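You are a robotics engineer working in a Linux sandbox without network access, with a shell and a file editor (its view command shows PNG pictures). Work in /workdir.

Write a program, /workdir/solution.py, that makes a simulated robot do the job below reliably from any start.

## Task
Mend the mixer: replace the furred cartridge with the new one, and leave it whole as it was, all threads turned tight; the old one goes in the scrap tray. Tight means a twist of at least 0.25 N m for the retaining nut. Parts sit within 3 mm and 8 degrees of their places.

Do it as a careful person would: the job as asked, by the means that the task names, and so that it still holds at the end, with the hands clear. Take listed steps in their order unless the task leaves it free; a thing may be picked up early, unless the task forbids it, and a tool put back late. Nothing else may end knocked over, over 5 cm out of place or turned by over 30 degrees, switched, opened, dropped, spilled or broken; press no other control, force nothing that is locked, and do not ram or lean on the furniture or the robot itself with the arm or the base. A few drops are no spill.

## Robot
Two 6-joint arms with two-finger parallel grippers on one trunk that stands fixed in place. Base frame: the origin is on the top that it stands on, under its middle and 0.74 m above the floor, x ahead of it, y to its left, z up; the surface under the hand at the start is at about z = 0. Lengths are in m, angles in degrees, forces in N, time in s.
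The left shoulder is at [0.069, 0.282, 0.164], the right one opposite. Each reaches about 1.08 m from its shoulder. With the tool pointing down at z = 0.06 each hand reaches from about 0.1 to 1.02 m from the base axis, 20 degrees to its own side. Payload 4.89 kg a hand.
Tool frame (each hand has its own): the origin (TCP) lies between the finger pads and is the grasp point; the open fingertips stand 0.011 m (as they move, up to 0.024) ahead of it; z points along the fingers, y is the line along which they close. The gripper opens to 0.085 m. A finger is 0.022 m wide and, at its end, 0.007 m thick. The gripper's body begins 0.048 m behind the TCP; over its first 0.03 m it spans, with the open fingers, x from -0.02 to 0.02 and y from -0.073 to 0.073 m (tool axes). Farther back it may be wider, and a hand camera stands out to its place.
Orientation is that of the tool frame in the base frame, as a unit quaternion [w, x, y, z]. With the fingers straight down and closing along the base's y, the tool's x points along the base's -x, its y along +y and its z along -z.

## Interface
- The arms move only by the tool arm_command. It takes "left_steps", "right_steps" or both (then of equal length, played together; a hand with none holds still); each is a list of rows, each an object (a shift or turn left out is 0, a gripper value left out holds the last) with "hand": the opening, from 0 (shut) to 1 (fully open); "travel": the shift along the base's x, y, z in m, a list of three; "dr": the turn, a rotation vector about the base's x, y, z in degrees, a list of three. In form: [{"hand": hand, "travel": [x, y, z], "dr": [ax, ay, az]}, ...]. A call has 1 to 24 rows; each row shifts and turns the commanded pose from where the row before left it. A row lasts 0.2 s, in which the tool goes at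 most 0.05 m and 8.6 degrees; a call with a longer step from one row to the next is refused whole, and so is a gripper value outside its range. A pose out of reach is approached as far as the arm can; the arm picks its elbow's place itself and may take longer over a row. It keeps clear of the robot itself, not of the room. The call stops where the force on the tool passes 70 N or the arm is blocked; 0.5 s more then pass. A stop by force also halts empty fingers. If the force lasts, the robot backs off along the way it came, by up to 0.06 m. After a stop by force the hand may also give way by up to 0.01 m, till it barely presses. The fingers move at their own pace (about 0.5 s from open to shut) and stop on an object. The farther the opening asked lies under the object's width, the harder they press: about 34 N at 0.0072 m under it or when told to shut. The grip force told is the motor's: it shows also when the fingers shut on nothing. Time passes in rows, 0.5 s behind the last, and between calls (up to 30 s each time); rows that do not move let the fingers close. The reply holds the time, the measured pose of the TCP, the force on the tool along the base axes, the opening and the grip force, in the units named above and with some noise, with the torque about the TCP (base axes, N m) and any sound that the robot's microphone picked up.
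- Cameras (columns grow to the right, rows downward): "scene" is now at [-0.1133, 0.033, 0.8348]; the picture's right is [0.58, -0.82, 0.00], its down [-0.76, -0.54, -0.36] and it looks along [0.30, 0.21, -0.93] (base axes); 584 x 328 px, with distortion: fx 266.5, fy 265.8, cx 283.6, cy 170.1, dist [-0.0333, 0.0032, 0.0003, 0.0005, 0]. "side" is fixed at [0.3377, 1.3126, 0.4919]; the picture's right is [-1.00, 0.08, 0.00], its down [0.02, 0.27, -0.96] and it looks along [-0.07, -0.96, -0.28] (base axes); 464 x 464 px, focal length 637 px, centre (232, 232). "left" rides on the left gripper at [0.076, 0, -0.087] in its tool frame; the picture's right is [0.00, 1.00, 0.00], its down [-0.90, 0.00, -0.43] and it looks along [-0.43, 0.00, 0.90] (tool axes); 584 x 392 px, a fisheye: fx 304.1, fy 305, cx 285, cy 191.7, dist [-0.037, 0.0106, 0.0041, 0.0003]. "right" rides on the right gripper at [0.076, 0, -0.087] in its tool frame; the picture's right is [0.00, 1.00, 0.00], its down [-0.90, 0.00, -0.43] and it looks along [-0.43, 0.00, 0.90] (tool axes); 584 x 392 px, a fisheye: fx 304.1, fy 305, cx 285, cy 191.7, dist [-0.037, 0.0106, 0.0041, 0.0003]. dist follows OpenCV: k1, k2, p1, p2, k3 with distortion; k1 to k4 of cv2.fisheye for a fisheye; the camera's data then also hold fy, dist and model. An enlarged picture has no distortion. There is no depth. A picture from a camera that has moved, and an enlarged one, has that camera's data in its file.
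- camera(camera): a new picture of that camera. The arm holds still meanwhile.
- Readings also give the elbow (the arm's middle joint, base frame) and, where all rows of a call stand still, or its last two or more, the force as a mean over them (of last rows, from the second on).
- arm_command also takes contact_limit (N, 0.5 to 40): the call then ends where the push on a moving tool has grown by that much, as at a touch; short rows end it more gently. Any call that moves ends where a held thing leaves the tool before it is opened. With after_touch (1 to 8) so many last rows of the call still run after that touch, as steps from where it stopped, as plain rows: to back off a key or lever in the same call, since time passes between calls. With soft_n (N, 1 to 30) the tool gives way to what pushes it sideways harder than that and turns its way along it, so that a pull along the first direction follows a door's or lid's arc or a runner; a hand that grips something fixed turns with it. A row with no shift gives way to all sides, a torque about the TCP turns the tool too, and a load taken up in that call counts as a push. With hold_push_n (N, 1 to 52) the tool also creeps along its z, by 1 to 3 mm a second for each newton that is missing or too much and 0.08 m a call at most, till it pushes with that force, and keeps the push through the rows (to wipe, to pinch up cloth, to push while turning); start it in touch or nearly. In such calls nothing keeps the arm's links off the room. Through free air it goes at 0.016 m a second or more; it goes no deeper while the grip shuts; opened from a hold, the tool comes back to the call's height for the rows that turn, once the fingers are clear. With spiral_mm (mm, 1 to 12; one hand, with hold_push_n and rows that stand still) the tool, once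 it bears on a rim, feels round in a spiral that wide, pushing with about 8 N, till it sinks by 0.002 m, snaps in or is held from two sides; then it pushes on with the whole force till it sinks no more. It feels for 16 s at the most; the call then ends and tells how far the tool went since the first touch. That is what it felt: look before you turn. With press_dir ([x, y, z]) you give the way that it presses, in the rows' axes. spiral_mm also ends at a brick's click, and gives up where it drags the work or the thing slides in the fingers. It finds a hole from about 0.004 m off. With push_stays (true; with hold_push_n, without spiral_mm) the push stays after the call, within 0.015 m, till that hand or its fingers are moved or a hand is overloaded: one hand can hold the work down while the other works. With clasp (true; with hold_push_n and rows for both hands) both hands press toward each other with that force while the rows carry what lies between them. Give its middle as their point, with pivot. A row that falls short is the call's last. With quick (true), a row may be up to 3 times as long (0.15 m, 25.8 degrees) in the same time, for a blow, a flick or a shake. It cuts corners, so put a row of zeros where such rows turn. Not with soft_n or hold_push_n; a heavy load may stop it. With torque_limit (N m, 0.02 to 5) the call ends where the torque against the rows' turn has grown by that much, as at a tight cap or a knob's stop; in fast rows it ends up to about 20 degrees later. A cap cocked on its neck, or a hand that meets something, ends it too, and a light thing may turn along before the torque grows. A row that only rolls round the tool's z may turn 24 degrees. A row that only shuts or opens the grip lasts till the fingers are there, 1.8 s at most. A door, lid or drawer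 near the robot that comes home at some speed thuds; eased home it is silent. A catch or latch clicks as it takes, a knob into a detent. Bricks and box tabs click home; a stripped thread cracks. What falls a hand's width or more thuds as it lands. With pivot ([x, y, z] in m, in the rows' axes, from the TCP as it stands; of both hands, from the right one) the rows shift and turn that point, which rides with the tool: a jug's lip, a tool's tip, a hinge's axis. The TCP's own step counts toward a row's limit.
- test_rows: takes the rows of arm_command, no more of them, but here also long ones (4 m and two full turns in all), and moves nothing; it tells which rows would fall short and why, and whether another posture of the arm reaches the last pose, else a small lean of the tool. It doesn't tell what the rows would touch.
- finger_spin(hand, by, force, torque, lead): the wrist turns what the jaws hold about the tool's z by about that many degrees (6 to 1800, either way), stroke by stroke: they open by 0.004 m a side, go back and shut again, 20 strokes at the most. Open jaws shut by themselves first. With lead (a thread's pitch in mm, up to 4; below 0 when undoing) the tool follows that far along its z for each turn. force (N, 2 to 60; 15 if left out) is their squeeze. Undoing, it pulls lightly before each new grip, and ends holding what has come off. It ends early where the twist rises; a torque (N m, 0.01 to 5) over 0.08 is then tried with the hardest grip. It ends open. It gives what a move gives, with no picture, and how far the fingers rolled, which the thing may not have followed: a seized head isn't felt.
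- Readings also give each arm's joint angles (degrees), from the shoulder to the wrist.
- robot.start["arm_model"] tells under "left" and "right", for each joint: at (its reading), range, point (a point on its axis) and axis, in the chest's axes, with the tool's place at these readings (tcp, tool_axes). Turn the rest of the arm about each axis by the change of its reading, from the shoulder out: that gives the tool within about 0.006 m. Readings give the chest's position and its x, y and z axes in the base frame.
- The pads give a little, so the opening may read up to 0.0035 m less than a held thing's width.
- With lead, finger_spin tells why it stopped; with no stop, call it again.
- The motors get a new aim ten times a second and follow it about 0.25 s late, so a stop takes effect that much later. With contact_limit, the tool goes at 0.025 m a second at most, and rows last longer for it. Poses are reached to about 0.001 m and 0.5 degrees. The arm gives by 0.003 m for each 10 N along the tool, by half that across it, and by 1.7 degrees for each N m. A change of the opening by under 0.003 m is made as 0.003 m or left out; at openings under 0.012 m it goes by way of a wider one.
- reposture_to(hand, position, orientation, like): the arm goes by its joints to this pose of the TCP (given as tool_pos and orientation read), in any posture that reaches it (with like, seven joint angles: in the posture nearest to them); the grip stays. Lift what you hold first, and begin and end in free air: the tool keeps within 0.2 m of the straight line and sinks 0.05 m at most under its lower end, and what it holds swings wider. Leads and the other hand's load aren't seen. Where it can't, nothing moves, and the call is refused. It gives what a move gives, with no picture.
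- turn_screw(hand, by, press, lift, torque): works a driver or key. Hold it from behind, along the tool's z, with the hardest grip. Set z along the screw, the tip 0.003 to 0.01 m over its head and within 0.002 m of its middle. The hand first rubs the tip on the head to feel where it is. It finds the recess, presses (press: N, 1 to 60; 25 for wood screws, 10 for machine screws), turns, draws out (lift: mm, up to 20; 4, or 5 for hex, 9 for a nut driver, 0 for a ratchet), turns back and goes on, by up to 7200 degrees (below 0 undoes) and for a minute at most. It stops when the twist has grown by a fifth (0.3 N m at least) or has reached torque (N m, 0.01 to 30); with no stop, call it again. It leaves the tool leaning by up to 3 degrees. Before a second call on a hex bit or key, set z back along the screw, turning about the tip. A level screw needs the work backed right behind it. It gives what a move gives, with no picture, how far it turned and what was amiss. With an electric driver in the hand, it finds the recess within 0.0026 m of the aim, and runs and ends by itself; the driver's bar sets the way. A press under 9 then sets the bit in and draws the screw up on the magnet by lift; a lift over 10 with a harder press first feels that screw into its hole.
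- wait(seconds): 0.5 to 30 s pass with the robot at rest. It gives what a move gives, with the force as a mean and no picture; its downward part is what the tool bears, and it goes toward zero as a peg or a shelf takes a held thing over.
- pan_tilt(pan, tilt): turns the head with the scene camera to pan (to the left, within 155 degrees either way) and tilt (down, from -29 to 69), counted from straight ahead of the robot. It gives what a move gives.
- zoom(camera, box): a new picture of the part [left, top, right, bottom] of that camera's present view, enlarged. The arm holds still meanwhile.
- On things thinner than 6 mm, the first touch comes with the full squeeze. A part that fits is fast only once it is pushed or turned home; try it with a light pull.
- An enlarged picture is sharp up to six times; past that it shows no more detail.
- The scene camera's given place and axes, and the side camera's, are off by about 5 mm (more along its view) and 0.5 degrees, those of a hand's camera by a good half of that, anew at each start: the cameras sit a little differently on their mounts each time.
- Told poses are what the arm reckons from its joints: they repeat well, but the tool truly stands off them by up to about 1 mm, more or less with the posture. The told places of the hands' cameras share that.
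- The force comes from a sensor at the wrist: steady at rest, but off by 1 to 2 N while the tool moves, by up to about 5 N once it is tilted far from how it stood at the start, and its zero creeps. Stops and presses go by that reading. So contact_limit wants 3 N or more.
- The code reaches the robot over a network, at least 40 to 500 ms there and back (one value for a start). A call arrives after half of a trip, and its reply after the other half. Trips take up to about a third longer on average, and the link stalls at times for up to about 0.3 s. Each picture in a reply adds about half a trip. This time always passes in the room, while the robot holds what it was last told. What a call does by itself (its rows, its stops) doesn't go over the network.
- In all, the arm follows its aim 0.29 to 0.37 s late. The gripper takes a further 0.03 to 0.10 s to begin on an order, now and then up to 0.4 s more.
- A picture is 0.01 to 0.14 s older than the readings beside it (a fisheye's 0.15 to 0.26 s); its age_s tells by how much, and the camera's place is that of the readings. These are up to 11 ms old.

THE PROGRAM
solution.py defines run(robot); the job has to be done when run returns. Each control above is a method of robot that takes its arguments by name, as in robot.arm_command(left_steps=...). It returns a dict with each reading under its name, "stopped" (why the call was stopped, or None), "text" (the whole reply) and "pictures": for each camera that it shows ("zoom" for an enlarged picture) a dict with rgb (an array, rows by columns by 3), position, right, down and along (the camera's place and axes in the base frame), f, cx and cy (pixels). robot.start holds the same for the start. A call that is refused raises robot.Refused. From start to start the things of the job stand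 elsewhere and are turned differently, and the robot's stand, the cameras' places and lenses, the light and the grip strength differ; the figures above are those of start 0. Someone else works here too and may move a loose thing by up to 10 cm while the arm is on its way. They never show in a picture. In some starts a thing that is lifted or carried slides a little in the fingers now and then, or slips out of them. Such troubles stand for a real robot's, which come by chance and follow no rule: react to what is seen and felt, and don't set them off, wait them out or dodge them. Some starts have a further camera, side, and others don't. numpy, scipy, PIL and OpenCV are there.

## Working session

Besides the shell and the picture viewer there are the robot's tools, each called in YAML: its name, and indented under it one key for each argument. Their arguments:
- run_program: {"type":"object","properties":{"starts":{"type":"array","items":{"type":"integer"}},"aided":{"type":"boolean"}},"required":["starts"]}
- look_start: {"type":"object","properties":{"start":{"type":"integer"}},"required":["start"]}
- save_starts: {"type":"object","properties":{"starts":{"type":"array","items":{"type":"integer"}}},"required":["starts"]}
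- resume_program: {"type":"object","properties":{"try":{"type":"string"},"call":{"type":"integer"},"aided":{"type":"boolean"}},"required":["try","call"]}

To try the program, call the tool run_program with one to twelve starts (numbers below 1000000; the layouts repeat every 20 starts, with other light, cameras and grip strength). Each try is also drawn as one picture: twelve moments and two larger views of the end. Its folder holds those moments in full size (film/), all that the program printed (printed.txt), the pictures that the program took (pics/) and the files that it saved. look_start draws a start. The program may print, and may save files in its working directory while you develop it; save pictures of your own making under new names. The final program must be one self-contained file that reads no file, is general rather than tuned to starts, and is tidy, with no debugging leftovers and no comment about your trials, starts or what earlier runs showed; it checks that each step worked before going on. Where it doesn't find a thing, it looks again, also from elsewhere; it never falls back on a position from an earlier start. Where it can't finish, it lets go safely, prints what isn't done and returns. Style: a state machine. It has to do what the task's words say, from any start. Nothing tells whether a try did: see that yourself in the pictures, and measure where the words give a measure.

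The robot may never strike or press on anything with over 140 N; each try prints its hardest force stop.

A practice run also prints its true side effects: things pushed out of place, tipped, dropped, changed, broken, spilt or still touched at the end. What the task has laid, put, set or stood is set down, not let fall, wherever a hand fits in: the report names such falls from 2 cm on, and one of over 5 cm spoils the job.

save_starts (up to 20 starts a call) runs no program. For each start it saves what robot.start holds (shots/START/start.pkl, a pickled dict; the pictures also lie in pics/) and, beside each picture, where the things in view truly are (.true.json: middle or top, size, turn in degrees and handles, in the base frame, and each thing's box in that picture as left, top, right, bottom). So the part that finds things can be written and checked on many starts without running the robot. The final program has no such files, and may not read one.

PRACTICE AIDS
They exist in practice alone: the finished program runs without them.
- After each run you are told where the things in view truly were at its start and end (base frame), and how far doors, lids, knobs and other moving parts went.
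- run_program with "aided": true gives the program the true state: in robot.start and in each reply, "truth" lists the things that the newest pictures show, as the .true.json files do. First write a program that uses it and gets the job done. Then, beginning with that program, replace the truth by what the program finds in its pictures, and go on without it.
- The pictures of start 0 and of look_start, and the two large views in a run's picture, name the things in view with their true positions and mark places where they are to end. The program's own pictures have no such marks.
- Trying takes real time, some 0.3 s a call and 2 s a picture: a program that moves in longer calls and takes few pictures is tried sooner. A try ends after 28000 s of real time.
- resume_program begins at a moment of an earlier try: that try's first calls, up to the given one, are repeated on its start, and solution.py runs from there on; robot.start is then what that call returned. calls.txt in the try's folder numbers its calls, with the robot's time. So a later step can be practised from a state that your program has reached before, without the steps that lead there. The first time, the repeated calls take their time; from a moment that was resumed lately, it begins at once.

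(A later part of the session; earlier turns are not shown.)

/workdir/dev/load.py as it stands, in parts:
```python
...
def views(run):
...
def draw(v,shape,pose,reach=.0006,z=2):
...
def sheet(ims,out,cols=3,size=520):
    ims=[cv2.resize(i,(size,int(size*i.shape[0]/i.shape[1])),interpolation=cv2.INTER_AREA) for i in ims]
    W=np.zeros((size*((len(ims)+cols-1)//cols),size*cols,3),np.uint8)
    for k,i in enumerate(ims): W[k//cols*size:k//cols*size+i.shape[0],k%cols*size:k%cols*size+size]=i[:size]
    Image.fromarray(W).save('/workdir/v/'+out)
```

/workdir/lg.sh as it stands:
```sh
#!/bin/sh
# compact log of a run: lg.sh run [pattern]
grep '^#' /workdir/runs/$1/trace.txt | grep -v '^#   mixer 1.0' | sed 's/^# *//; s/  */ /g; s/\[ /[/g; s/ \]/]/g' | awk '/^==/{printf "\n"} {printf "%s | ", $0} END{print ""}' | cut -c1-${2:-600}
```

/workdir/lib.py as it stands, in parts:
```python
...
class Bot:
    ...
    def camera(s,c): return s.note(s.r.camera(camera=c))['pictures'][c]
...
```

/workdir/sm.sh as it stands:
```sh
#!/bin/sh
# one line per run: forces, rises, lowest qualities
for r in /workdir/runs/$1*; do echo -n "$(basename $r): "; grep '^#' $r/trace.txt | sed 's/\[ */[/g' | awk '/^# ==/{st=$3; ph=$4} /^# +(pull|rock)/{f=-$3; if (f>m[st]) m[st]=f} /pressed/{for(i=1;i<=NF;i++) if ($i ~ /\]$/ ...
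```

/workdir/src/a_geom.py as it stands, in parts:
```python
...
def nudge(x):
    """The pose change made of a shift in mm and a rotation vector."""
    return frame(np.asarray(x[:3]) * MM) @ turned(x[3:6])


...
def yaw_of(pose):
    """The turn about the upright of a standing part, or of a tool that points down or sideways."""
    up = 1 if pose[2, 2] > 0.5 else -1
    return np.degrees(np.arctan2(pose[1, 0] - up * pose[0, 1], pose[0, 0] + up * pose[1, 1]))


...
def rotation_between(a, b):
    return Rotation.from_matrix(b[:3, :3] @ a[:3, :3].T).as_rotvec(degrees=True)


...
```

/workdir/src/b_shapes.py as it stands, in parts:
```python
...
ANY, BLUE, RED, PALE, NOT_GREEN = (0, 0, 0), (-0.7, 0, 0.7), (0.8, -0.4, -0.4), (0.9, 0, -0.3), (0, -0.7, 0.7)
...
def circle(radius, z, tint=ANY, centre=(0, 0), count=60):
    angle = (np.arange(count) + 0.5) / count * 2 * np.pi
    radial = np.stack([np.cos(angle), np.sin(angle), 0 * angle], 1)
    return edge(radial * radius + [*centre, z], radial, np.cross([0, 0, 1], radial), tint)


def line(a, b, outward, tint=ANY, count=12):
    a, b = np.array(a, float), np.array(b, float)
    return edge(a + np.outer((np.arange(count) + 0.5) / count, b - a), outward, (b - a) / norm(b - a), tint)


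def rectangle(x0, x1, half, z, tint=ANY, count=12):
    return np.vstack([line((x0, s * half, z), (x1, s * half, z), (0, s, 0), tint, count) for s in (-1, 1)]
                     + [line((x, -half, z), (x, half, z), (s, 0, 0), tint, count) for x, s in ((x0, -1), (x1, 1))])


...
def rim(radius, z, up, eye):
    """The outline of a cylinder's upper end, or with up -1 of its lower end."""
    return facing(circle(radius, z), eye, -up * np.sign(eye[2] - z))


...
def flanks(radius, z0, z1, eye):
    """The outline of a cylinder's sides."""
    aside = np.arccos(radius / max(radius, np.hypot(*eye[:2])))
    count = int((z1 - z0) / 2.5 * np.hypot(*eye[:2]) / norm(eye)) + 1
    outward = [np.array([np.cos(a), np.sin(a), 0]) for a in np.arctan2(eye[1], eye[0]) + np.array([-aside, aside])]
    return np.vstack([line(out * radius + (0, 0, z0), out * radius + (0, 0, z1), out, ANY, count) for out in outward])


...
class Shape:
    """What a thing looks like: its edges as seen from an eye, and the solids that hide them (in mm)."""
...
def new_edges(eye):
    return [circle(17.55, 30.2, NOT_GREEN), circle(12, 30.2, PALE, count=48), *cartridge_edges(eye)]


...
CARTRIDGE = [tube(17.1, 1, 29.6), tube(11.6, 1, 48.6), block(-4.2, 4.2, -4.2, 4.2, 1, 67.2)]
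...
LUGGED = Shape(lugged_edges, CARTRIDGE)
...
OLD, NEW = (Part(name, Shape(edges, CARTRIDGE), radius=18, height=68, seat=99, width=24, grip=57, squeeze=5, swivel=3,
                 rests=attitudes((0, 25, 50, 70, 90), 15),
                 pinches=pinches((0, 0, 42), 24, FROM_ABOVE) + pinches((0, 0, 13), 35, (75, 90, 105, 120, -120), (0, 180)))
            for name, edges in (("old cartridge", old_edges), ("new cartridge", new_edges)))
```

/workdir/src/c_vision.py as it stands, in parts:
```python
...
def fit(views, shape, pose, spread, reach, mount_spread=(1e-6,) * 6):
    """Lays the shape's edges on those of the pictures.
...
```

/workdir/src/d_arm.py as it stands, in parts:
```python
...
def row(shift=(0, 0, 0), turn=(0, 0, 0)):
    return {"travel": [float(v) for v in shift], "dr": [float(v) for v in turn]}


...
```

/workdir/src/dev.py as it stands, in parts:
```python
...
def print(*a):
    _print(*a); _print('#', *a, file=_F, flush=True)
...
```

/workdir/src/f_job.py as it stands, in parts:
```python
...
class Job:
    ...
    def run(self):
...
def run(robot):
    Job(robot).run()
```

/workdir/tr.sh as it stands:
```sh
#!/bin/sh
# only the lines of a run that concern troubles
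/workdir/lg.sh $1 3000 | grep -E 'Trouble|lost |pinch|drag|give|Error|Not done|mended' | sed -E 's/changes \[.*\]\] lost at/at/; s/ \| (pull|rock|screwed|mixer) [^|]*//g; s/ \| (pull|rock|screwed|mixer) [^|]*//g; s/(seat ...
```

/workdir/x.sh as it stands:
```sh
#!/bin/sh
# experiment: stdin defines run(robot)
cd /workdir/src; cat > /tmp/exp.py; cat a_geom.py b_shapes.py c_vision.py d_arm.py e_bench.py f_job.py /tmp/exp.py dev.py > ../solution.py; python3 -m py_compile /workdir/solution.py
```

```bash
cd /workdir; ./sm.sh 035 | cut -c1-200; for r in 035_start47 035_start59 035_start50 035_start51 035_start45; do echo; echo $r; ./tr.sh $r 560 | head -5; done
```

```text
035_start45: pull 18 11 press 34 18 tight 0.57 cal 0.93 rise nu-0.7 ri0.3 le0.7 do0.4 q sc0.90(ol) fi0.86(ol) lo0.80(le) lu0.91(ne) se0.76(ri) he0.78(ne) mi0.75(le)
035_start46: pull 22 20 press 36 13 tight 0.53 cal 0.94 rise nu0.7 ri-0.0 le0.2 do-0.0 q sc0.89(ol) fi0.86(ol) lo0.75(le) lu0.94(ne) se0.83(do) he0.76(ne) mi0.71(le)
035_start47: pull 19 12 press 26 19 tight 0.58 cal 0.94 rise nu0.0 ri0.4 le-1.1 do-0.8 q sc0.85(ol) fi0.78(ol) lo0.66(le) lu0.93(ne) se0.65(do) he0.83(ne) mi0.75(le)
035_start49: pull 17 15 press 43 11 tight 0.41 cal 0.96 rise nu0.9 ri0.3 le0.7 do0.5 q sc0.89(ol) fi0.86(ol) lo0.76(le) lu0.92(ne) se0.82(nu) he0.81(ne) mi0.76(le)
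035_start50: pull 12 12 press 33 20 tight 0.62 cal 0.95 rise nu0.0 ri-0.1 le0.3 do-0.2 q sc0.89(ol) fi0.86(ol) lo0.74(le) lu0.92(ne) se0.73(ri) he0.70(ne) mi0.73(le)
035_start51: pull 19 19 press 23 20 tight 0.52 cal 0.95 rise nu0.2 ri0.4 le0.1 do0.3 q sc0.89(ol) fi0.83(ol) lo0.78(le) lu0.88(ne) se0.78(nu) he0.80(ne) mi0.75(le)
035_start52: pull 16 19 press 19 12 tight 0.43 cal 0.87 rise nu-0.4 ri0.4 le0.7 do0.4 q sc0.90(ol) fi0.89(ol) lo0.78(le) lu0.92(ne) se0.78(ol) he0.83(ne) mi0.79(le)
035_start56: pull 22 12 press 41 20 tight 0.41 cal 0.93 rise nu-0.2 ri0.2 le0.2 do-0.1 q sc0.89(ol) fi0.89(ol) lo0.74(le) lu0.89(ne) se0.81(ri) he0.78(ne) mi0.77(le)
035_start59: pull 21 15 press 0 0 tight  cal 0.97 rise ri0.6 q sc0.96(ol) lo0.79(ne) lu0.90(ne) se0.74(ri) he0.81(ne) mi1.00(le)
035_start61: pull 15 5 press 26 22 tight 0.52 cal 0.94 rise nu0.2 ri0.2 le0.5 do0.1 q sc0.90(ol) fi0.88(ol) lo0.81(le) lu0.91(ne) se0.82(ri) he0.80(ne) mi0.76(le)

035_start47
== old cartridge off 167.2 | scrap 0.97 [0.308 -0.148] [0.32 -0.148] | seated 0.8 | Trouble: the old cartridge has slipped from the fingers | 
== old cartridge off 184.2 | at [0.3086 -0.1485] | lost [0.308 -0.176] 0.002 0.68 [303. -182. 22.] lean 90 yaw 78 | pinch [0.015 0. 0.013] [-1. 0. -0.] tool [-0.0007 -0. -1.] 77 | 
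== old cartridge end 423.8 | scrap 0.85 [0.308 -0.148] [0.308 -0.148] | finish 0.78 [274. -146.5 19.6] | The mixer is mended. | end 428.4 | 

035_start59
== nut on 288.2 | loose 0.91 | Trouble: the nut has slipped from the fingers | 
== nut on 305.9 | at [0.2292 0.2032] | lost [0.229 0.205] 0.119 0.33 [232. 203. 136.] lean 14 yaw 180 | lost [0.22 0.26] 0.002 0.41 [248. 254. 40.] lean 41 yaw 0 | lost [0.16 0.148] 0.002 0.2 [134. 154. 14.] lean 180 yaw 180 | lost [0.312 0.268] 0.002 0.39 [275. 256. 44.] lean 72 yaw -178 | lost [0.316 0.384] 0.002 0.3 [347. 347. 22.] lean 53 yaw -3 | unreachable [0.176 0.4 0.117] 180 | unreachable [0.176 0.4 0.117] 150 | unreachable [0.176 0.4 0.117] -150 | unreachable [0.176 0.4 0.117] 120 | unreachable [0.176 0.4 0.117] -120 | unreachable [0.176 0.4 0
== nut on 411.8 | at [0.2292 0.2032] | lost [0.229 0.205] 0.119 0.33 [220. 205. 154.] lean 0 yaw 0 | lost [0.22 0.26] 0.002 0.4 [249. 254. 40.] lean 40 yaw 0 | lost [0.16 0.148] 0.002 0.21 [144. 153. 22.] lean 44 yaw 178 | lost [0.312 0.268] 0.002 0.46 [272. 255. 58.] lean 73 yaw -178 | lost [0.316 0.384] 0.002 0.24 [342. 350. 27.] lean 46 yaw -1 | unreachable [0.176 0.4 0.117] 180 | unreachable [0.176 0.4 0.117] 150 | unreachable [0.176 0.4 0.117] -150 | unreachable [0.176 0.4 0.117] 120 | unreachable [0.176 0.4 0.117] -120 | unreachable [0.176 0.4 0.11
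== nut on 518.2 | at [0.2292 0.2032] | lost [0.229 0.205] 0.119 0.32 [189. 215. 156.] lean 46 yaw -92 | lost [0.22 0.26] 0.002 0.4 [249. 254. 40.] lean 41 yaw 0 | lost [0.16 0.148] 0.002 0.22 [138. 151. 13.] lean 156 yaw -62 | lost [0.312 0.268] 0.002 0.41 [272. 255. 57.] lean 72 yaw -178 | lost [0.316 0.384] 0.002 0.27 [342. 352. 27.] lean 47 yaw -3 | unreachable [0.176 0.4 0.117] 180 | unreachable [0.176 0.4 0.117] 150 | unreachable [0.176 0.4 0.117] -150 | unreachable [0.176 0.4 0.117] 120 | unreachable [0.176 0.4 0.117] -120 | unreachable [0.176 0.4 
== nut on 905.6 | at [0.2292 0.2032] | lost [0.229 0.205] 0.119 0.31 [195. 234. 144.] lean 46 yaw -89 | lost [0.22 0.26] 0.002 0.43 [249. 254. 40.] lean 40 yaw 0 | lost [0.16 0.148] 0.002 0.22 [139. 152. 21.] lean 27 yaw -178 | lost [0.312 0.268] 0.002 0.4 [279. 256. 32.] lean 72 yaw -178 | lost [0.316 0.384] 0.002 0.3 [334. 355. 41.] lean 51 yaw -25 | unreachable [0.176 0.4 0.117] 180 | unreachable [0.176 0.4 0.117] 150 | unreachable [0.176 0.4 0.117] -150 | unreachable [0.176 0.4 0.117] 120 | unreachable [0.176 0.4 0.117] -120 | unreachable [0.176 0.4 

035_start50
== new cartridge on 184.2 | loose 0.83 | lug 0.92 [236.2 282.4 4.] -178.4 | held 0.7 | seat [-0. 0.4 10.4] 0.4 | seat [-0. 0.4 9.7] 0.0 | seat [1. 0.6 8.3] 0.3 | seat [0.7 0.9 6.8] -0.4 | Trouble: the new cartridge does not go on | 
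== ring on 258.6 | loose 0.98 | Trouble: the fingers have missed the ring | 
== ring on 267.3 | at [0.3598 0.0839] | lost [0.296 0.056] 0.002 0.93 [345. 11. 4.] lean 0 yaw 0 | 
== old cartridge end 457.4 | scrap 0.89 [0.28 -0.216] [0.28 -0.216] | finish 0.86 [280. -215.8 4.5] | The mixer is mended. | end 461.7 | 

035_start51
== new cartridge on 202.1 | loose 0.79 | lug 0.92 [276.7 292.3 4.] 173.3 | Trouble: the fingers met something on their way to the new cartridge | 
== new cartridge on 213.3 | at [0.2764 0.2919] | lost [0.28 0.292] 0.002 0.9 [262. 325. 39.] lean 0 yaw 0 | 
== old cartridge end 459.6 | scrap 0.89 [0.372 -0.16] [0.372 -0.16] | finish 0.83 [371.7 -160.4 4.6] | The mixer is mended. | end 464.6 | 

035_start45
== lever off 34.1| seated 0.96 | pull -9.4 0.0 []| pull -15.0 0.0 []| pull -2.4 8.2 ['heard: pop'] | Trouble: the lever has slipped from the fingers | 
== lever off 69.3 | at [0.3503 0.0631] | lost [0.348 0.064] 0.002 0.73 [333. 24. 16.] lean 0 yaw -90 | 
== ring on 316.7 | loose 1.0 | Trouble: the ring has slipped from the fingers | 
== ring on 335.3 | at [0.3451 0.0355] | lost [0.312 0.02] 0.002 0.45 [323. 57. 36.] lean 13 yaw 1 | lost [0.316 -0.02] 0.002 0.28 [322. -14. 19.] lean 67 yaw 168 | lost [0.408 0.012] 0.002 1.02 [414. 8. 4.] lean 0 yaw 0 | 
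== old cartridge end 665.9 | scrap 0.9 [0.296 -0.192] [0.296 -0.192] | finish 0.86 [296.5 -191.9 3.9] | The mixer is mended. | end 674.2 | 
```

```bash
cd /workdir; awk '/== old cartridge off 167.2/{f=1} f&&/^ *[0-9]+ arm|STOP|>> heard|^#/{print; n++} n>36{exit}' runs/035_start47/trace.txt | cut -c1-180 | tail -30; echo;  awk '/== nut on 288.2/{f=1} f&&/^ *[0-9]+ arm|STOP|>> heard|^#/{print; n++} n>12{exit}' runs/035_start59/trace.txt | cut -c1-180 | tail -8; grep -A3 -B3 -m1 'Trouble: the right arm fell' runs/035_start59/trace.txt | cut -c1-330; grep -m1 'fall short' runs/035_start59/trace.txt
```

```text
 116 arm_com r n=9 d=[ -0.2   0.4 -44.9] r=[-0.1  0.  -0.1]  contact_limit=8 -> t=176.7 p=[0.2478, 0.0539, 0.1558] j6=58.8 F=[-0.1, -0.3, -0.3] M=[0.03, -0.03, 0.02] w=0.0399 g=0.2
 117 arm_com r n=1 d=[0 0 0] r=[0 0 0] [19.0]  -> t=178.0 p=[0.2478, 0.0539, 0.156] j6=58.8 F=[-0.2, -0.5, 0.4] M=[0.04, -0.08, 0.01] w=0.024 g=19.5
 118 arm_com r n=7 d=[ 0.  0. 12.] r=[0. 0. 0.]  contact_limit=8 -> t=180.1 p=[0.2476, 0.0536, 0.1677] j6=58.8 F=[-0.4, 0.4, -0.9] M=[-0.09, -0.08, 0.01] w=0.024 g=19.1
 119 arm_com r n=2 d=[ 0.   0.  65.3] r=[ 0. -0. -0.]   -> t=181.2 p=[0.2477, 0.0538, 0.2339] j6=58.8 F=[-0.3, 0.0, -1.4] M=[0.0, -0.05, 0.0] w=0.024 g=19.7
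 121 arm_com r n=7 d=[  60.3 -201.8 -137.9] r=[-0.  -0.1  5.7]   -> t=183.1 p=[0.3086, -0.1486, 0.0955] j6=26.0 F=[-0.5, -0.2, -0.7] M=[0.01, -0.08, 0.02] w=0.0192 g=0.0
        STOP stopped in row 7 (right hand): the held thing left the tool; the commanded pose is now the measured one
 122 arm_com r n=1 d=[0 0 0] r=[0 0 0] [35.2]  -> t=184.2 p=[0.3086, -0.1485, 0.0954] j6=26.1 F=[-0.5, 0.4, -0.4] M=[-0.07, -0.08, 0.02] w=0.0351 g=0.0
# Trouble: the old cartridge has slipped from the fingers
# == old cartridge off 184.2 call 122
 123 arm_com r n=8 d=[141.4 148.5 324.6] r=[ 0.1 -0.1 -0.1]   -> t=186.6 p=[0.4498, 0.0006, 0.4205] j6=33.6 F=[0.3, 0.1, -0.7] M=[-0.03, 0.03, 0.02] w=0.0351 g=0.0
#   changes [[0.308, -0.176], [0.428, 0.132], [0.316, -0.216], [0.34, 0.06], [0.448, 0.004], [0.232, 0.212], [0.168, -0.02], [0.536, 0.084], [0.284, 0.208], [0.412, -0.016]] lost a
 128 arm_com r n=10 d=[-141.8 -176.6 -303.5] r=[ 0.2 -0.1 -0.1] [85.0]  -> t=191.0 p=[0.3083, -0.1765, 0.1172] j6=21.5 F=[0.4, -0.3, 0.0] M=[0.03, 0.06, 0.01] w=0.0852 g=0.1
 131 arm_com r n=13 d=[-0.3  0.5 -0.2] r=[ -0.3   0.1 -90.1] [85.0]  -> t=194.6 p=[0.3086, -0.1764, 0.1168] j6=112.0 F=[-0.4, -0.4, 0.2] M=[0.02, -0.08, 0.01] w=0.0852 g=0.1
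#   lost [ 0.308 -0.176] 0.002 0.68 [ 303. -182.   22.] lean 90 yaw 78
#   pinch [0.015 0.    0.013] [-1.  0. -0.] tool [-0.0007 -0.     -1.    ] 77
 134 arm_com r n=3 d=[ -1.2  15.2 -34.4] r=[ -0.2   0.1 -12.1] [51.0]  -> t=206.7 p=[0.307, -0.1614, 0.0828] j6=126.8 F=[0.3, -0.1, -0.4] M=[0.0, 0.05, 0.03] w=0.0513 g=0.0
 135 arm_com r n=10 d=[  0.4   0.2 -45.4] r=[ 0.5 -0.2 -0.3]  contact_limit=8 -> t=209.4 p=[0.3075, -0.1613, 0.0378] j6=127.0 F=[-0.5, -0.2, -0.9] M=[0.03, -0.09, 0.02] w=0.0513 g=
 136 arm_com r n=1 d=[0 0 0] r=[0 0 0] [30.0]  -> t=210.5 p=[0.3072, -0.1614, 0.0377] j6=127.0 F=[-0.3, -0.2, -0.3] M=[0.05, -0.03, 0.03] w=0.0345 g=19.2
 137 arm_com r n=20 d=[ 0.  0. 40.] r=[ 0. -0. -0.]  contact_limit=8 -> t=215.3 p=[0.3071, -0.1613, 0.0778] j6=127.0 F=[-0.5, -0.5, -1.0] M=[0.04, -0.07, -0.01] w=0.0345 g=20.4
# == old cartridge off 215.3 call 137
 139 arm_com r n=16 d=[-20.1  13.3  -5.8] r=[ -0.2   0.  102.7]   -> t=219.3 p=[0.2879, -0.1483, 0.0724] j6=27.8 F=[0.3, -0.1, 0.3] M=[0.01, 0.04, 0.03] w=0.0345 g=19.8
#   held 0.84 [-1.1   0.03  0.88] [ 0.   0.2 -0. ]
 141 arm_com r n=6 d=[ -1.7   0.3 -26.3] r=[ 0.1  0.1 -0. ]  contact_limit=4 -> t=222.9 p=[0.2859, -0.1481, 0.0455] j6=28.1 F=[0.2, 0.0, -0.3] M=[-0.03, 0.02, 0.01] w=0.0345 g=19.5
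 142 arm_com r n=20 d=[  0.3   0.1 -19.4] r=[0.1 0.1 0.1]  contact_limit=4 -> t=225.7 p=[0.2859, -0.148, 0.0377] j6=27.8 F=[-0.3, 0.3, 1.1] M=[-0.06, -0.08, 0.02] w=0.0345 g=19.3
        STOP stopped in row 11 (right hand): the force on the tool changed by as much as was asked; the commanded pose now lies on the row's line, as far along as the tool got
#   laid [ 0.274 -0.148  0.022] [-0.3  0.1 -0.4] 180
 143 arm_com r n=1 d=[0 0 0] r=[0 0 0] [50.5]  -> t=226.8 p=[0.2858, -0.148, 0.0376] j6=27.8 F=[-0.4, 0.5, 0.8] M=[-0.11, -0.08, 0.02] w=0.0504 g=0.1
 144 arm_com r n=1 d=[ 0.1 -0.3 45. ] r=[ 0.  0. -0.]   -> t=227.7 p=[0.2859, -0.1482, 0.0829] j6=27.7 F=[0.1, 0.3, -0.2] M=[-0.05, 0.0, 0.01] w=0.0504 g=0.0
# == old cartridge off 227.7 call 144
# == new cartridge on 227.7 call 144

 173 arm_com r n=1 d=[0 0 0] r=[0 0 0] [37.0]  -> t=299.2 p=[0.4558, -0.0596, 0.0245] j6=28.0 F=[-0.1, 0.0, 1.1] M=[0.02, 0.07, -0.01] w=0.0476 g=36.3
 174 arm_com r n=7 d=[ 0.  0. 12.] r=[ 0. -0.  0.]  contact_limit=8 -> t=301.6 p=[0.4556, -0.0595, 0.0357] j6=28.0 F=[0.0, -0.1, -1.3] M=[0.0, 0.0, -0.02] w=0.0476 g=36.5
 175 arm_com r n=12 d=[-226.7  264.1  199.3] r=[0.3 0.1 1.4]   -> t=304.5 p=[0.2295, 0.203, 0.2348] j6=62.0 F=[0.1, -0.6, -0.2] M=[0.09, 0.02, 0.0] w=0.0372 g=0.1
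        STOP stopped in row 11 (right hand): the held thing left the tool; the commanded pose is now the measured one
        >> heard: thud
 176 arm_com r n=1 d=[0 0 0] r=[0 0 0] [53.2]  -> t=305.9 p=[0.2292, 0.2032, 0.2347] j6=62.0 F=[-0.1, 0.1, -0.2] M=[-0.01, -0.03, -0.01] w=0.0532 g=0.1
# Trouble: the nut has slipped from the fingers
# == nut on 305.9 call 176
        >> every row is in reach
 238 arm_com r n=19 d=[-17.9 -29.8   0.5] r=[ 47.9 -28.1 111.1] [85.0]  -> t=411.8 p=[0.2001, 0.3815, 0.1101] j6=-5.5 F=[1.4, 0.2, -0.2] M=[-0.02, 0.23, 0.06] w=0.0852 g=0.1
        >> right hand out of reach, approached as far as the arm can: row 11 (row 11: the arm would meet the other arm; short by 0.002 m and 6.0 degrees)
# Trouble: the right arm fell short
# == nut on 411.8 call 238
 239 arm_com r n=12 d=[ 249.9 -381.5  309.9] r=[-19.1  -7.6 -70.4]   -> t=415.2 p=[0.4493, 0.0, 0.4207] j6=33.4 F=[0.0, 0.2, 0.4] M=[-0.04, 0.01, -0.01] w=0.0852 g=0.1
 240 pan_til pan=0 tilt=62 -> t=416.5 p=[0.4493, 0.0002, 0.4205] j6=33.5 F=[-0.1, 0.6, 0.2] M=[-0.08, 0.0, -0.01] w=0.0852 g=0.1
        >> right hand would fall short: row 3 (row 3: the arm would meet the other arm; short by 0.077 m and 0.0 degrees; no clear posture reaches the last pose from here; it does with the tool turned by [21.0, 
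```

View /workdir/runs/035_start59/film.png

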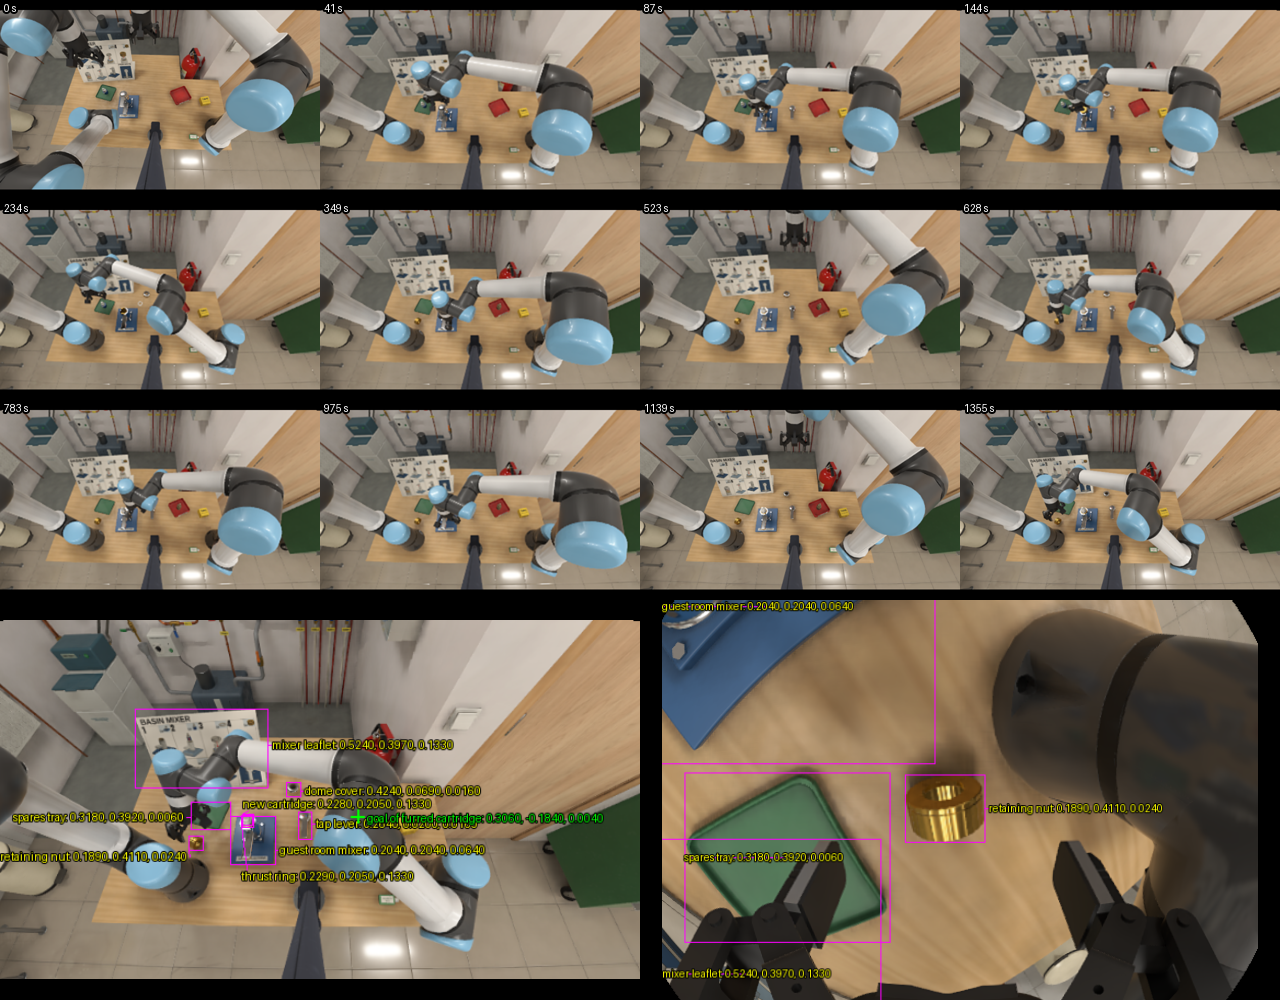

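```bash
cd /workdir
grep -n -A1 '== old cartridge off' runs/035_start46/trace.txt | head -2 | cut -c1-100; awk '/== old cartridge off/{f=1} f&&/^ *[0-9]+ arm/{print; n++} n>9{exit}' runs/035_start46/trace.txt | cut -c1-150 | tail -5
python3 - <<'E'
import pickle,numpy as np
L=pickle.load(open('/workdir/runs/035_start59/views.pkl','rb'))
r=L[10]['reading']; print({k:v for k,v in r.items() if k.startswith('left')})
s=pickle.load(open('/workdir/shots/0/start.pkl','rb')); m=s['arm_model']['left']
for k in m: print(k,np.round(m[k],3).tolist())
E
```

```text
167:# == old cartridge off 215.9 call 112
168- 113 arm_com r n=11 d=[  74.6 -300.5  130.2] r=[ 0.1 -0.1  0.2]   -> t=219.2 p=[0.4023, -0.2164,
 121 arm_com r n=7 d=[ 0.  0. 12.] r=[-0.  0. -0.]  contact_limit=8 -> t=232.6 p=[0.2436, -0.0146, 0.1683] j6=81.3 F=[0.3, -0.7, -0.1] M=[0.13, 0.05, 
 122 arm_com r n=2 d=[ 0.   0.  64.7] r=[-0. -0. -0.]   -> t=234.1 p=[0.2434, -0.0144, 0.2331] j6=81.3 F=[0.0, -0.9, -0.7] M=[0.16, 0.0, 0.01] w=0.024
 124 arm_com r n=8 d=[ 120.6 -201.6 -137.1] r=[ 0.   0.2 33.1]   -> t=237.1 p=[0.3645, -0.2155, 0.0959] j6=12.5 F=[0.9, -0.4, 0.4] M=[0.07, 0.14, 0.02
 126 arm_com r n=6 d=[ -0.8  -0.6 -26.5] r=[ 0.   0.4 -0.2]  contact_limit=4 -> t=240.0 p=[0.3636, -0.2161, 0.0693] j6=12.3 F=[-0.2, -0.4, 0.1] M=[0.0
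 127 arm_com r n=20 d=[  0.1   0.  -19.9] r=[ 0.  -0.2 -0.2]  contact_limit=4 -> t=243.2 p=[0.3641, -0.2165, 0.0618] j6=12.3 F=[1.2, -0.5, 0.8] M=[0.1
{'left_tool_pos': [-0.3218, 0.7433, 0.4506], 'left_orientation': [-0.003, 0.977, -0.211, 0.0], 'left_force': [-0.7, -0.6, -0.3], 'left_mean force': [-0.58, -0.66, -0.21], 'left_moment': [0.1, -0.09, -0.02], 'left_gripper_width': 0.0852, 'left_gripper_force': 0.1, 'left_joint angles': [-155.5, 0.4, 0.0, 74.3, 74.8, 89.7, 0.1], 'left_elbow': [0.06, 0.428, 0.5889]}
at [-3.58, -10.67, 0.01, 85.12, 74.44, 90.02, -3.62]
range [[-170.0, 170.0], [-95.0, 112.0], [0.0, 0.0], [2.0, 164.0], [-66.0, 273.0], [-170.0, 170.0], [-175.0, 175.0]]
point [[0.06, 0.42, 0.0], [0.069, 0.282, 0.0], [0.069, 0.282, 0.0], [-0.018, 0.408, 0.418], [0.359, 0.432, 0.523], [0.367, 0.305, 0.523], [0.466, 0.311, 0.423]]
axis [[0.0, 0.0, -1.0], [-0.062, 0.998, 0.0], [0.0, 0.0, 0.0], [-0.062, 0.998, 0.0], [0.062, -0.998, 0.0], [0.998, 0.062, -0.0], [0.0, -0.0, 1.0]]Traceback (most recent call last):
  File "<stdin>", line 5, in <module>
    return _wrapfunc(a, 'round', decimals=decimals, out=out)
    return _wrapit(obj, method, *args, **kwds)
    result = getattr(arr, method)(*args, **kwds)
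numpy._core._exceptions._UFuncOutputCastingError: Cannot cast ufunc 'multiply' output from dtype('float64') to dtype('bool') with casting rule 'same_kind'
```

```bash
cd /workdir; ./x.sh <<'E'
def run(robot):
    robot.arm_command(right_steps=[row((0,0.04,-0.004))])
    robot.arm_command(right_steps=[row((0,-0.02,0),(8,0,0)),row((0,0,0),(8,0,0)),row((0,0,0),(8,0,0)),{},{'hand':.6},{},{},{},row((0,0,.05)),row((0,0,.05))])
    robot.camera(camera='right')
E
```

```text
(no output)
```

resume_program:
  try: "035_start46"
  call: 124

```text
start 46: the program ran to its end; ended at 242 s after 3 calls; force stops 0; side effects: none; picture: runs/036_start46/film.png
truly, at the start (base frame, m): guest room mixer middle [0.224, -0.001, 0.064], turned -122.0 degrees; new cartridge middle [0.256, 0.309, 0.038], turned -72.0 degrees; dome cover middle [0.244, -0.014, 0.131], turned -122.0 degrees; tap lever middle [0.216, 0.004, 0.167], turned -122.0 degrees; scrap top [0.363, -0.214, 0.004], turned -113.0 degrees; plant bay light switch middle [0.46, -0.505, 0.344], turned to 18.0 degrees (shut 0.0, open 18.0); scrap tray middle [0.363, -0.214, 0.015], turned -113.0 degrees; tape carton middle [0.26, -0.41, 0.021], turned -79.0 degrees
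truly, at the end (base frame, m): guest room mixer middle [0.224, -0.002, 0.064], turned -123.0 degrees; new cartridge middle [0.256, 0.309, 0.038], turned -72.0 degrees; thrust ring middle [0.328, 0.085, 0.004], turned -90.0 degrees; retaining nut middle [0.441, -0.044, 0.011], turned 123.0 degrees; dome cover middle [0.28, 0.149, 0.016], turned -90.0 degrees; tap lever middle [0.441, 0.085, 0.016], turned -90.0 degrees; furred cartridge middle [0.363, -0.175, 0.038], turned -97.0 degrees; scrap top [0.364, -0.214, 0.004], turned -113.0 degrees; scrap tray middle [0.364, -0.214, 0.015], turned -113.0 degrees; tape carton middle [0.26, -0.41, 0.021], turned -79.0 degrees; plant bay light switch middle [0.46, -0.505, 0.344], turned to 18.0 degrees (shut 0.0, open 18.0); fire extinguisher middle [0.599, -0.341, -0.03], turned 180.0 degrees; shampoo miniature middle [0.0, -0.31, 0.009], turned -91.0 degrees
truly, parts that move: plant bay light switch turns from 0 (shut) to 18 (open) degrees: 18 at the start, 18 to 18 on the way, 18 at the end
```

```bash
cd /workdir; ./x.sh <<'E'
def run(robot):
    robot.arm_command(right_steps=[row((0.04,0.0,-0.003))])
    robot.arm_command(right_steps=[{'hand':.7},row((-0.04,0,0)),row((-0.03,0,0)),{},{},{},row((0,0,.05)),row((0,0,.05))])
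    robot.camera(camera='right')
E
```

```text
(no output)
```

resume_program:
  try: "035_start46"
  call: 124

```text
start 46: the program ran to its end; ended at 242 s after 3 calls; force stops 0; side effects: none; picture: runs/037_start46/film.png
truly, at the start (base frame, m): guest room mixer middle [0.224, -0.001, 0.064], turned -122.0 degrees; new cartridge middle [0.256, 0.309, 0.038], turned -72.0 degrees; dome cover middle [0.244, -0.014, 0.131], turned -122.0 degrees; tap lever middle [0.216, 0.004, 0.167], turned -122.0 degrees; scrap top [0.363, -0.214, 0.004], turned -113.0 degrees; plant bay light switch middle [0.46, -0.505, 0.344], turned to 18.0 degrees (shut 0.0, open 18.0); scrap tray middle [0.363, -0.214, 0.015], turned -113.0 degrees; tape carton middle [0.26, -0.41, 0.021], turned -79.0 degrees
truly, at the end (base frame, m): guest room mixer middle [0.224, -0.002, 0.064], turned -123.0 degrees; new cartridge middle [0.256, 0.309, 0.038], turned -72.0 degrees; thrust ring middle [0.328, 0.085, 0.004], turned -90.0 degrees; retaining nut middle [0.441, -0.044, 0.011], turned 123.0 degrees; dome cover middle [0.28, 0.149, 0.016], turned -90.0 degrees; tap lever middle [0.441, 0.085, 0.016], turned -90.0 degrees; furred cartridge middle [0.404, -0.216, 0.038], turned -90.0 degrees; scrap top [0.363, -0.214, 0.004], turned -113.0 degrees; scrap tray middle [0.363, -0.214, 0.015], turned -113.0 degrees; tape carton middle [0.26, -0.41, 0.021], turned -79.0 degrees; plant bay light switch middle [0.46, -0.505, 0.344], turned to 18.0 degrees (shut 0.0, open 18.0); shampoo miniature middle [0.0, -0.31, 0.009], turned -91.0 degrees; fire extinguisher middle [0.599, -0.341, -0.03], turned 180.0 degrees
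truly, parts that move: plant bay light switch turns from 0 (shut) to 18 (open) degrees: 18 at the start, 18 to 18 on the way, 18 at the end
```

```bash
cd /workdir; ./lg.sh 035_start47 700 | grep -E 'dome on|lever on|lever off' | tail -4; ./lg.sh 035_start50 400 | grep -E 'new cartridge on'; grep -h '^#   seated' runs/035_start4[569]/trace.txt | awk 'NR%10==0' ; cd dev;  python3 - <<'E'
from load import *
V=[v for v in views('035_start50') if v.tag=='held new cartridge']
ims=[]
for v in V[:3]:
    p=v.meta['pose']; h=inv(v.tool)@p
    print(v.meta['n'], (h[:3,3]*1000).round(1), rotation_between(inv(NEW.grasp.pose),h).round(1))
    ims.append(draw(v,LUGGED,p))
sheet(ims,'a.png')
E
```

```text
== lever off 25.7 call 21 | seated 0.92 [0.11 -0.11 -0.07] [-0.3 0.2 0.7] | pull -6.3 0.0 [] | pull -13.1 0.0 [] | pull -16.0 0.0 [] | pull -19.9 0.0 [] | pull -1.6 6.9 ['heard: pop'] | held 0.98 [0.23 0.03 0.29] [-0.1 -0. 0.3] | laid [0.314 0.228 0.] [0.1 -0.8 -0.1] 180 | 
== lever off 56.5 call 41 | 
== dome on 353.4 call 230 | loose 0.91 [439.9 4.3 -0.] -180.0 | held 0.97 [0.75 0. 0.04] [-0.1 0.3 -0.] | seat [-0. 0. 1.5] 1.7 | seated 0.94 [-0.27 -0.23 0.95] [0.2 -0. 0.] | touch 1.2 1.1 | pressed ['heard: snap'] 19.5 0.0 | seated 0.65 [-0.27 0.07 -0.83] [0.1 -0.1 0.] | 
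== lever on 389.8 call 257 | loose 0.66 [314.3 227.4 -0.] 178.9 | mixer 0.75 [-0.09 -0.17 0.05] -0.01 | held 1.0 [0.42 0.03 -0.14] [-0.1 0.6 0.9] | seat [-0.3 0.5 1.5] 0.1 | seated 0.9 [-0.1 -0.31 1.35] [-0.2 0.2 0.5] | touch 1.1 0.4 | pressed ['heard: snap'] 26.6 0.1 | seated 0.77 [0.2 -0.33 -1.05] [0. 0.6 2.] | 
== new cartridge on 184.2 call 126 | loose 0.83 [235.8 282.3 4.] -179.7 | lug 0.92 [236.2 282.4 4.] -178.4 | held 0.7 [1.09 -0.1 -5.25] [-0. -6.7 0.6] | seat [-0. 0.4 10.4] 0.4 | seat [-0. 0.4 9.7] 0.0 | seat [1. 0.6 8.3] 0.3 | seat [0.7 0.9 6.8] -0.4 | Trouble: the new cartridge does not go on | 
== new cartridge on 219.0 call 150 | held 0.8 [-0.68 0.15 5.44] [0.1 6.6 -0.6] | laid [0.424 0.1 -0.] [0.7 0.1 -0.2] 180 | 
== new cartridge on 230.8 call 157 | loose 0.75 [424.4 100. -0.] 179.3 | lug 0.94 [424.5 100. -0.] -179.9 | held 0.77 [0.69 -0.08 -0.14] [-0.1 0.2 -0.3] | seat [-0.3 0.2 0.8] 0.8 | seated 0.95 [0.17 -0.28 0.76] [0.1 0.2 0.3] | 
#   seated 0.94 [0.26 0.03 1.5 ] [-0.  -0.5 -0. ]
#   seated 0.95 [ 0.05 -0.59 -0.01] [ 0.1 -0.4 -0. ]
#   seated 0.9 [-0.16  0.13  0.4 ] [-0.1  0.   0. ]
140 [ 1.3  0.1 62.2] [-0.1  6.8 -0.7]
153 [-0.2 -0.1 56.9] [ 0.1  0.1 -0. ]
171 [ 0.8  0.1 57.1] [-0.  -0.1  0.3]
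```

View /workdir/v/a.png

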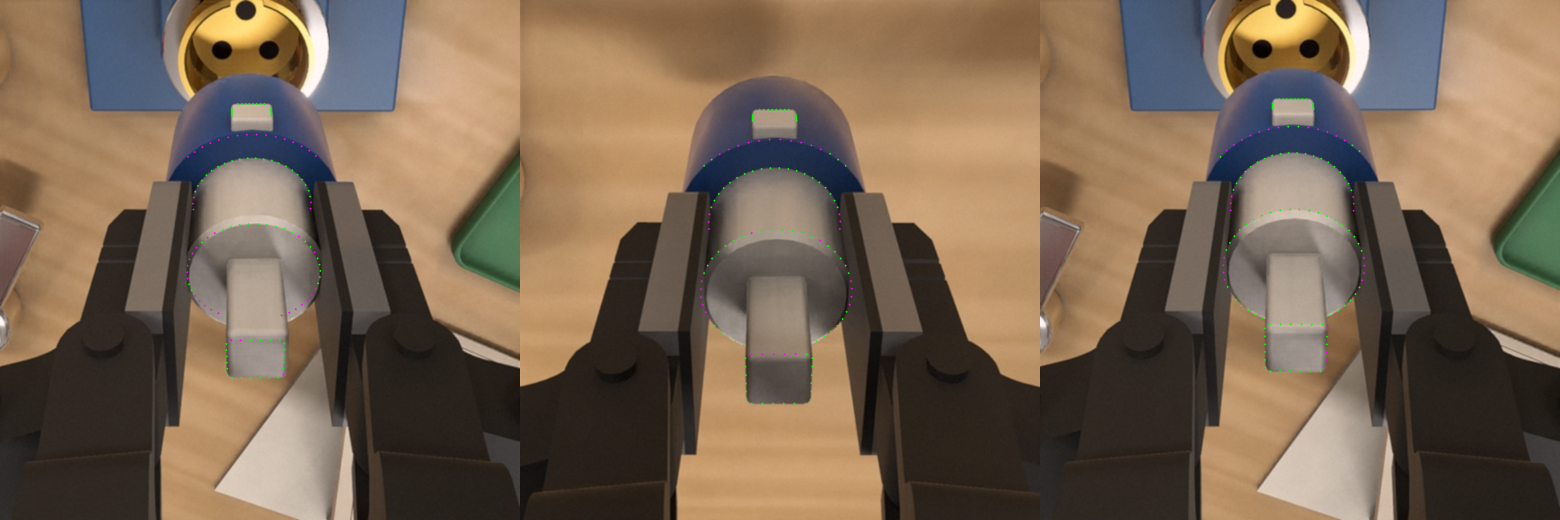

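```bash
cd /workdir/dev; cat > hc.py <<'E'
from load import *
def lug(): return [line((19.5, -3, 22.2), (19.5, 3, 22.2), (1, 0, 0), PALE, 8),*[line((19, s * 3.87, 23), (19, s * 3.87, 26), (0, s, 0), PALE, 6) for s in (-1, 1)]]
S={'now':LUGGED,
 'full':Shape(lambda eye:[*new_edges(eye),*lug()],CARTRIDGE),
 'outl':Shape(lambda eye:[rim(17.5,.5,-1,eye),flanks(17.5,2,29,eye),circle(17.55, 30.2), circle(12, 30.2, PALE, count=48),rim(12,49.2,1,eye),rectangle(-4.5, 4.5, 4.5, 67.8, count=6),*lug()],CARTRIDGE)}
def one(run):
  out=[]
  for v in [v for v in views(run) if v.tag=='held new cartridge'][:1]:
    g=v.meta['guess']; tool=v.tool
    for n,sh in S.items():
        p,q,_=fit([v],sh,g,(2,2,2,2,2,3),.002); d=inv(g)@p
        R=[fit([v],sh,tool@nudge((x,0,z,0,pt,0))@inv(tool)@g,(3,3,3,4,4,3),.004) for x in (-5,0,5) for z in (-8,-3,3,8) for pt in (-10,0,10)]
        wrong=[r[1] for r in R if norm((r[0]-p)[:3,3])>.002 or norm(rotation_between(r[0],p))>3]
        out.append(f"{n} {q:.2f} {d[0,3]*1000:+.1f} {d[2,3]*1000:+.1f} p{rotation_between(np.eye(4),d)[1]:+.1f} y{yaw_of(d):+.1f} w{max(wrong+[0]):.2f}/{len(wrong)}")
  return run[-2:]+' '+' | '.join(out)
if __name__=='__main__':
    from multiprocessing import Pool
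    cv2.setNumThreads(1)
    for s in Pool(2).imap(one,sys.argv[1:]): print(s,flush=True)
E
timeout 560 python3 hc.py 035_start50 035_start45 035_start46 035_start47 035_start49 035_start51 035_start52 035_start56 035_start59 035_start61 034_start40 034_start42
```

```text
50 now 0.78 -0.3 +0.3 p+0.5 y+0.1 w0.70/36 | full 0.82 -0.5 +0.4 p+0.8 y+0.1 w0.62/28 | outl 0.86 -0.4 +0.7 p+1.0 y+0.1 w0.79/28
45 now 0.78 -0.2 +0.8 p+0.2 y+1.3 w0.71/26 | full 0.81 -0.3 +0.8 p+0.3 y+1.2 w0.63/26 | outl 0.85 -0.2 +1.1 p+0.5 y+1.3 w0.68/27
46 now 0.75 +0.1 -0.3 p-0.3 y+0.3 w0.68/22 | full 0.82 -0.2 -0.2 p+0.2 y+0.3 w0.65/27 | outl 0.85 -0.1 +0.1 p+0.3 y+0.3 w0.62/25
47 now 0.82 +0.1 -0.1 p-0.1 y-0.3 w0.67/22 | full 0.86 -0.0 +0.0 p+0.1 y-0.3 w0.64/27 | outl 0.86 +0.0 +0.3 p+0.3 y-0.3 w0.76/27
49 now 0.81 -0.5 +0.0 p+0.4 y+0.0 w0.69/24 | full 0.84 -0.6 +0.1 p+0.6 y+0.1 w0.67/28 | outl 0.87 -0.5 +0.5 p+0.8 y+0.1 w0.74/27
51 now 0.80 +0.1 -0.1 p-0.1 y-1.7 w0.70/22 | full 0.82 -0.1 -0.0 p+0.3 y-1.7 w0.63/27 | outl 0.86 -0.0 +0.3 p+0.4 y-1.8 w0.70/27
52 now 0.82 -0.8 +0.3 p+0.4 y+0.1 w0.75/28 | full 0.84 -1.0 +0.3 p+0.6 y+0.0 w0.65/26 | outl 0.85 -0.9 +0.7 p+0.8 y+0.0 w0.71/27
56 now 0.77 +0.3 +0.0 p-0.0 y-0.3 w0.68/31 | full 0.84 +0.1 +0.0 p+0.2 y-0.3 w0.66/28 | outl 0.83 +0.2 +0.4 p+0.4 y-0.3 w0.59/27
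59 now 0.79 -0.6 +0.3 p-0.1 y-0.1 w0.69/26 | full 0.84 -0.8 +0.3 p+0.2 y-0.1 w0.61/27 | outl 0.89 -0.8 +0.7 p+0.4 y-0.1 w0.73/28
61 now 0.70 +0.7 -1.1 p-0.3 y+2.6 w0.80/36 | full 0.74 +0.5 -1.1 p+0.0 y+2.1 w0.82/36 | outl 0.77 +0.6 -0.7 p+0.2 y+3.9 w0.86/36
40 now 0.80 +0.7 +0.2 p-0.3 y+0.2 w0.77/29 | full 0.84 +0.5 +0.3 p-0.1 y+0.2 w0.69/28 | outl 0.87 +0.5 +0.6 p+0.1 y+0.2 w0.61/27
42 now 0.81 +0.1 -0.0 p+0.3 y-1.6 w0.70/24 | full 0.84 -0.1 +0.1 p+0.6 y-1.5 w0.64/27 | outl 0.89 -0.0 +0.3 p+0.7 y-1.5 w0.55/26
```

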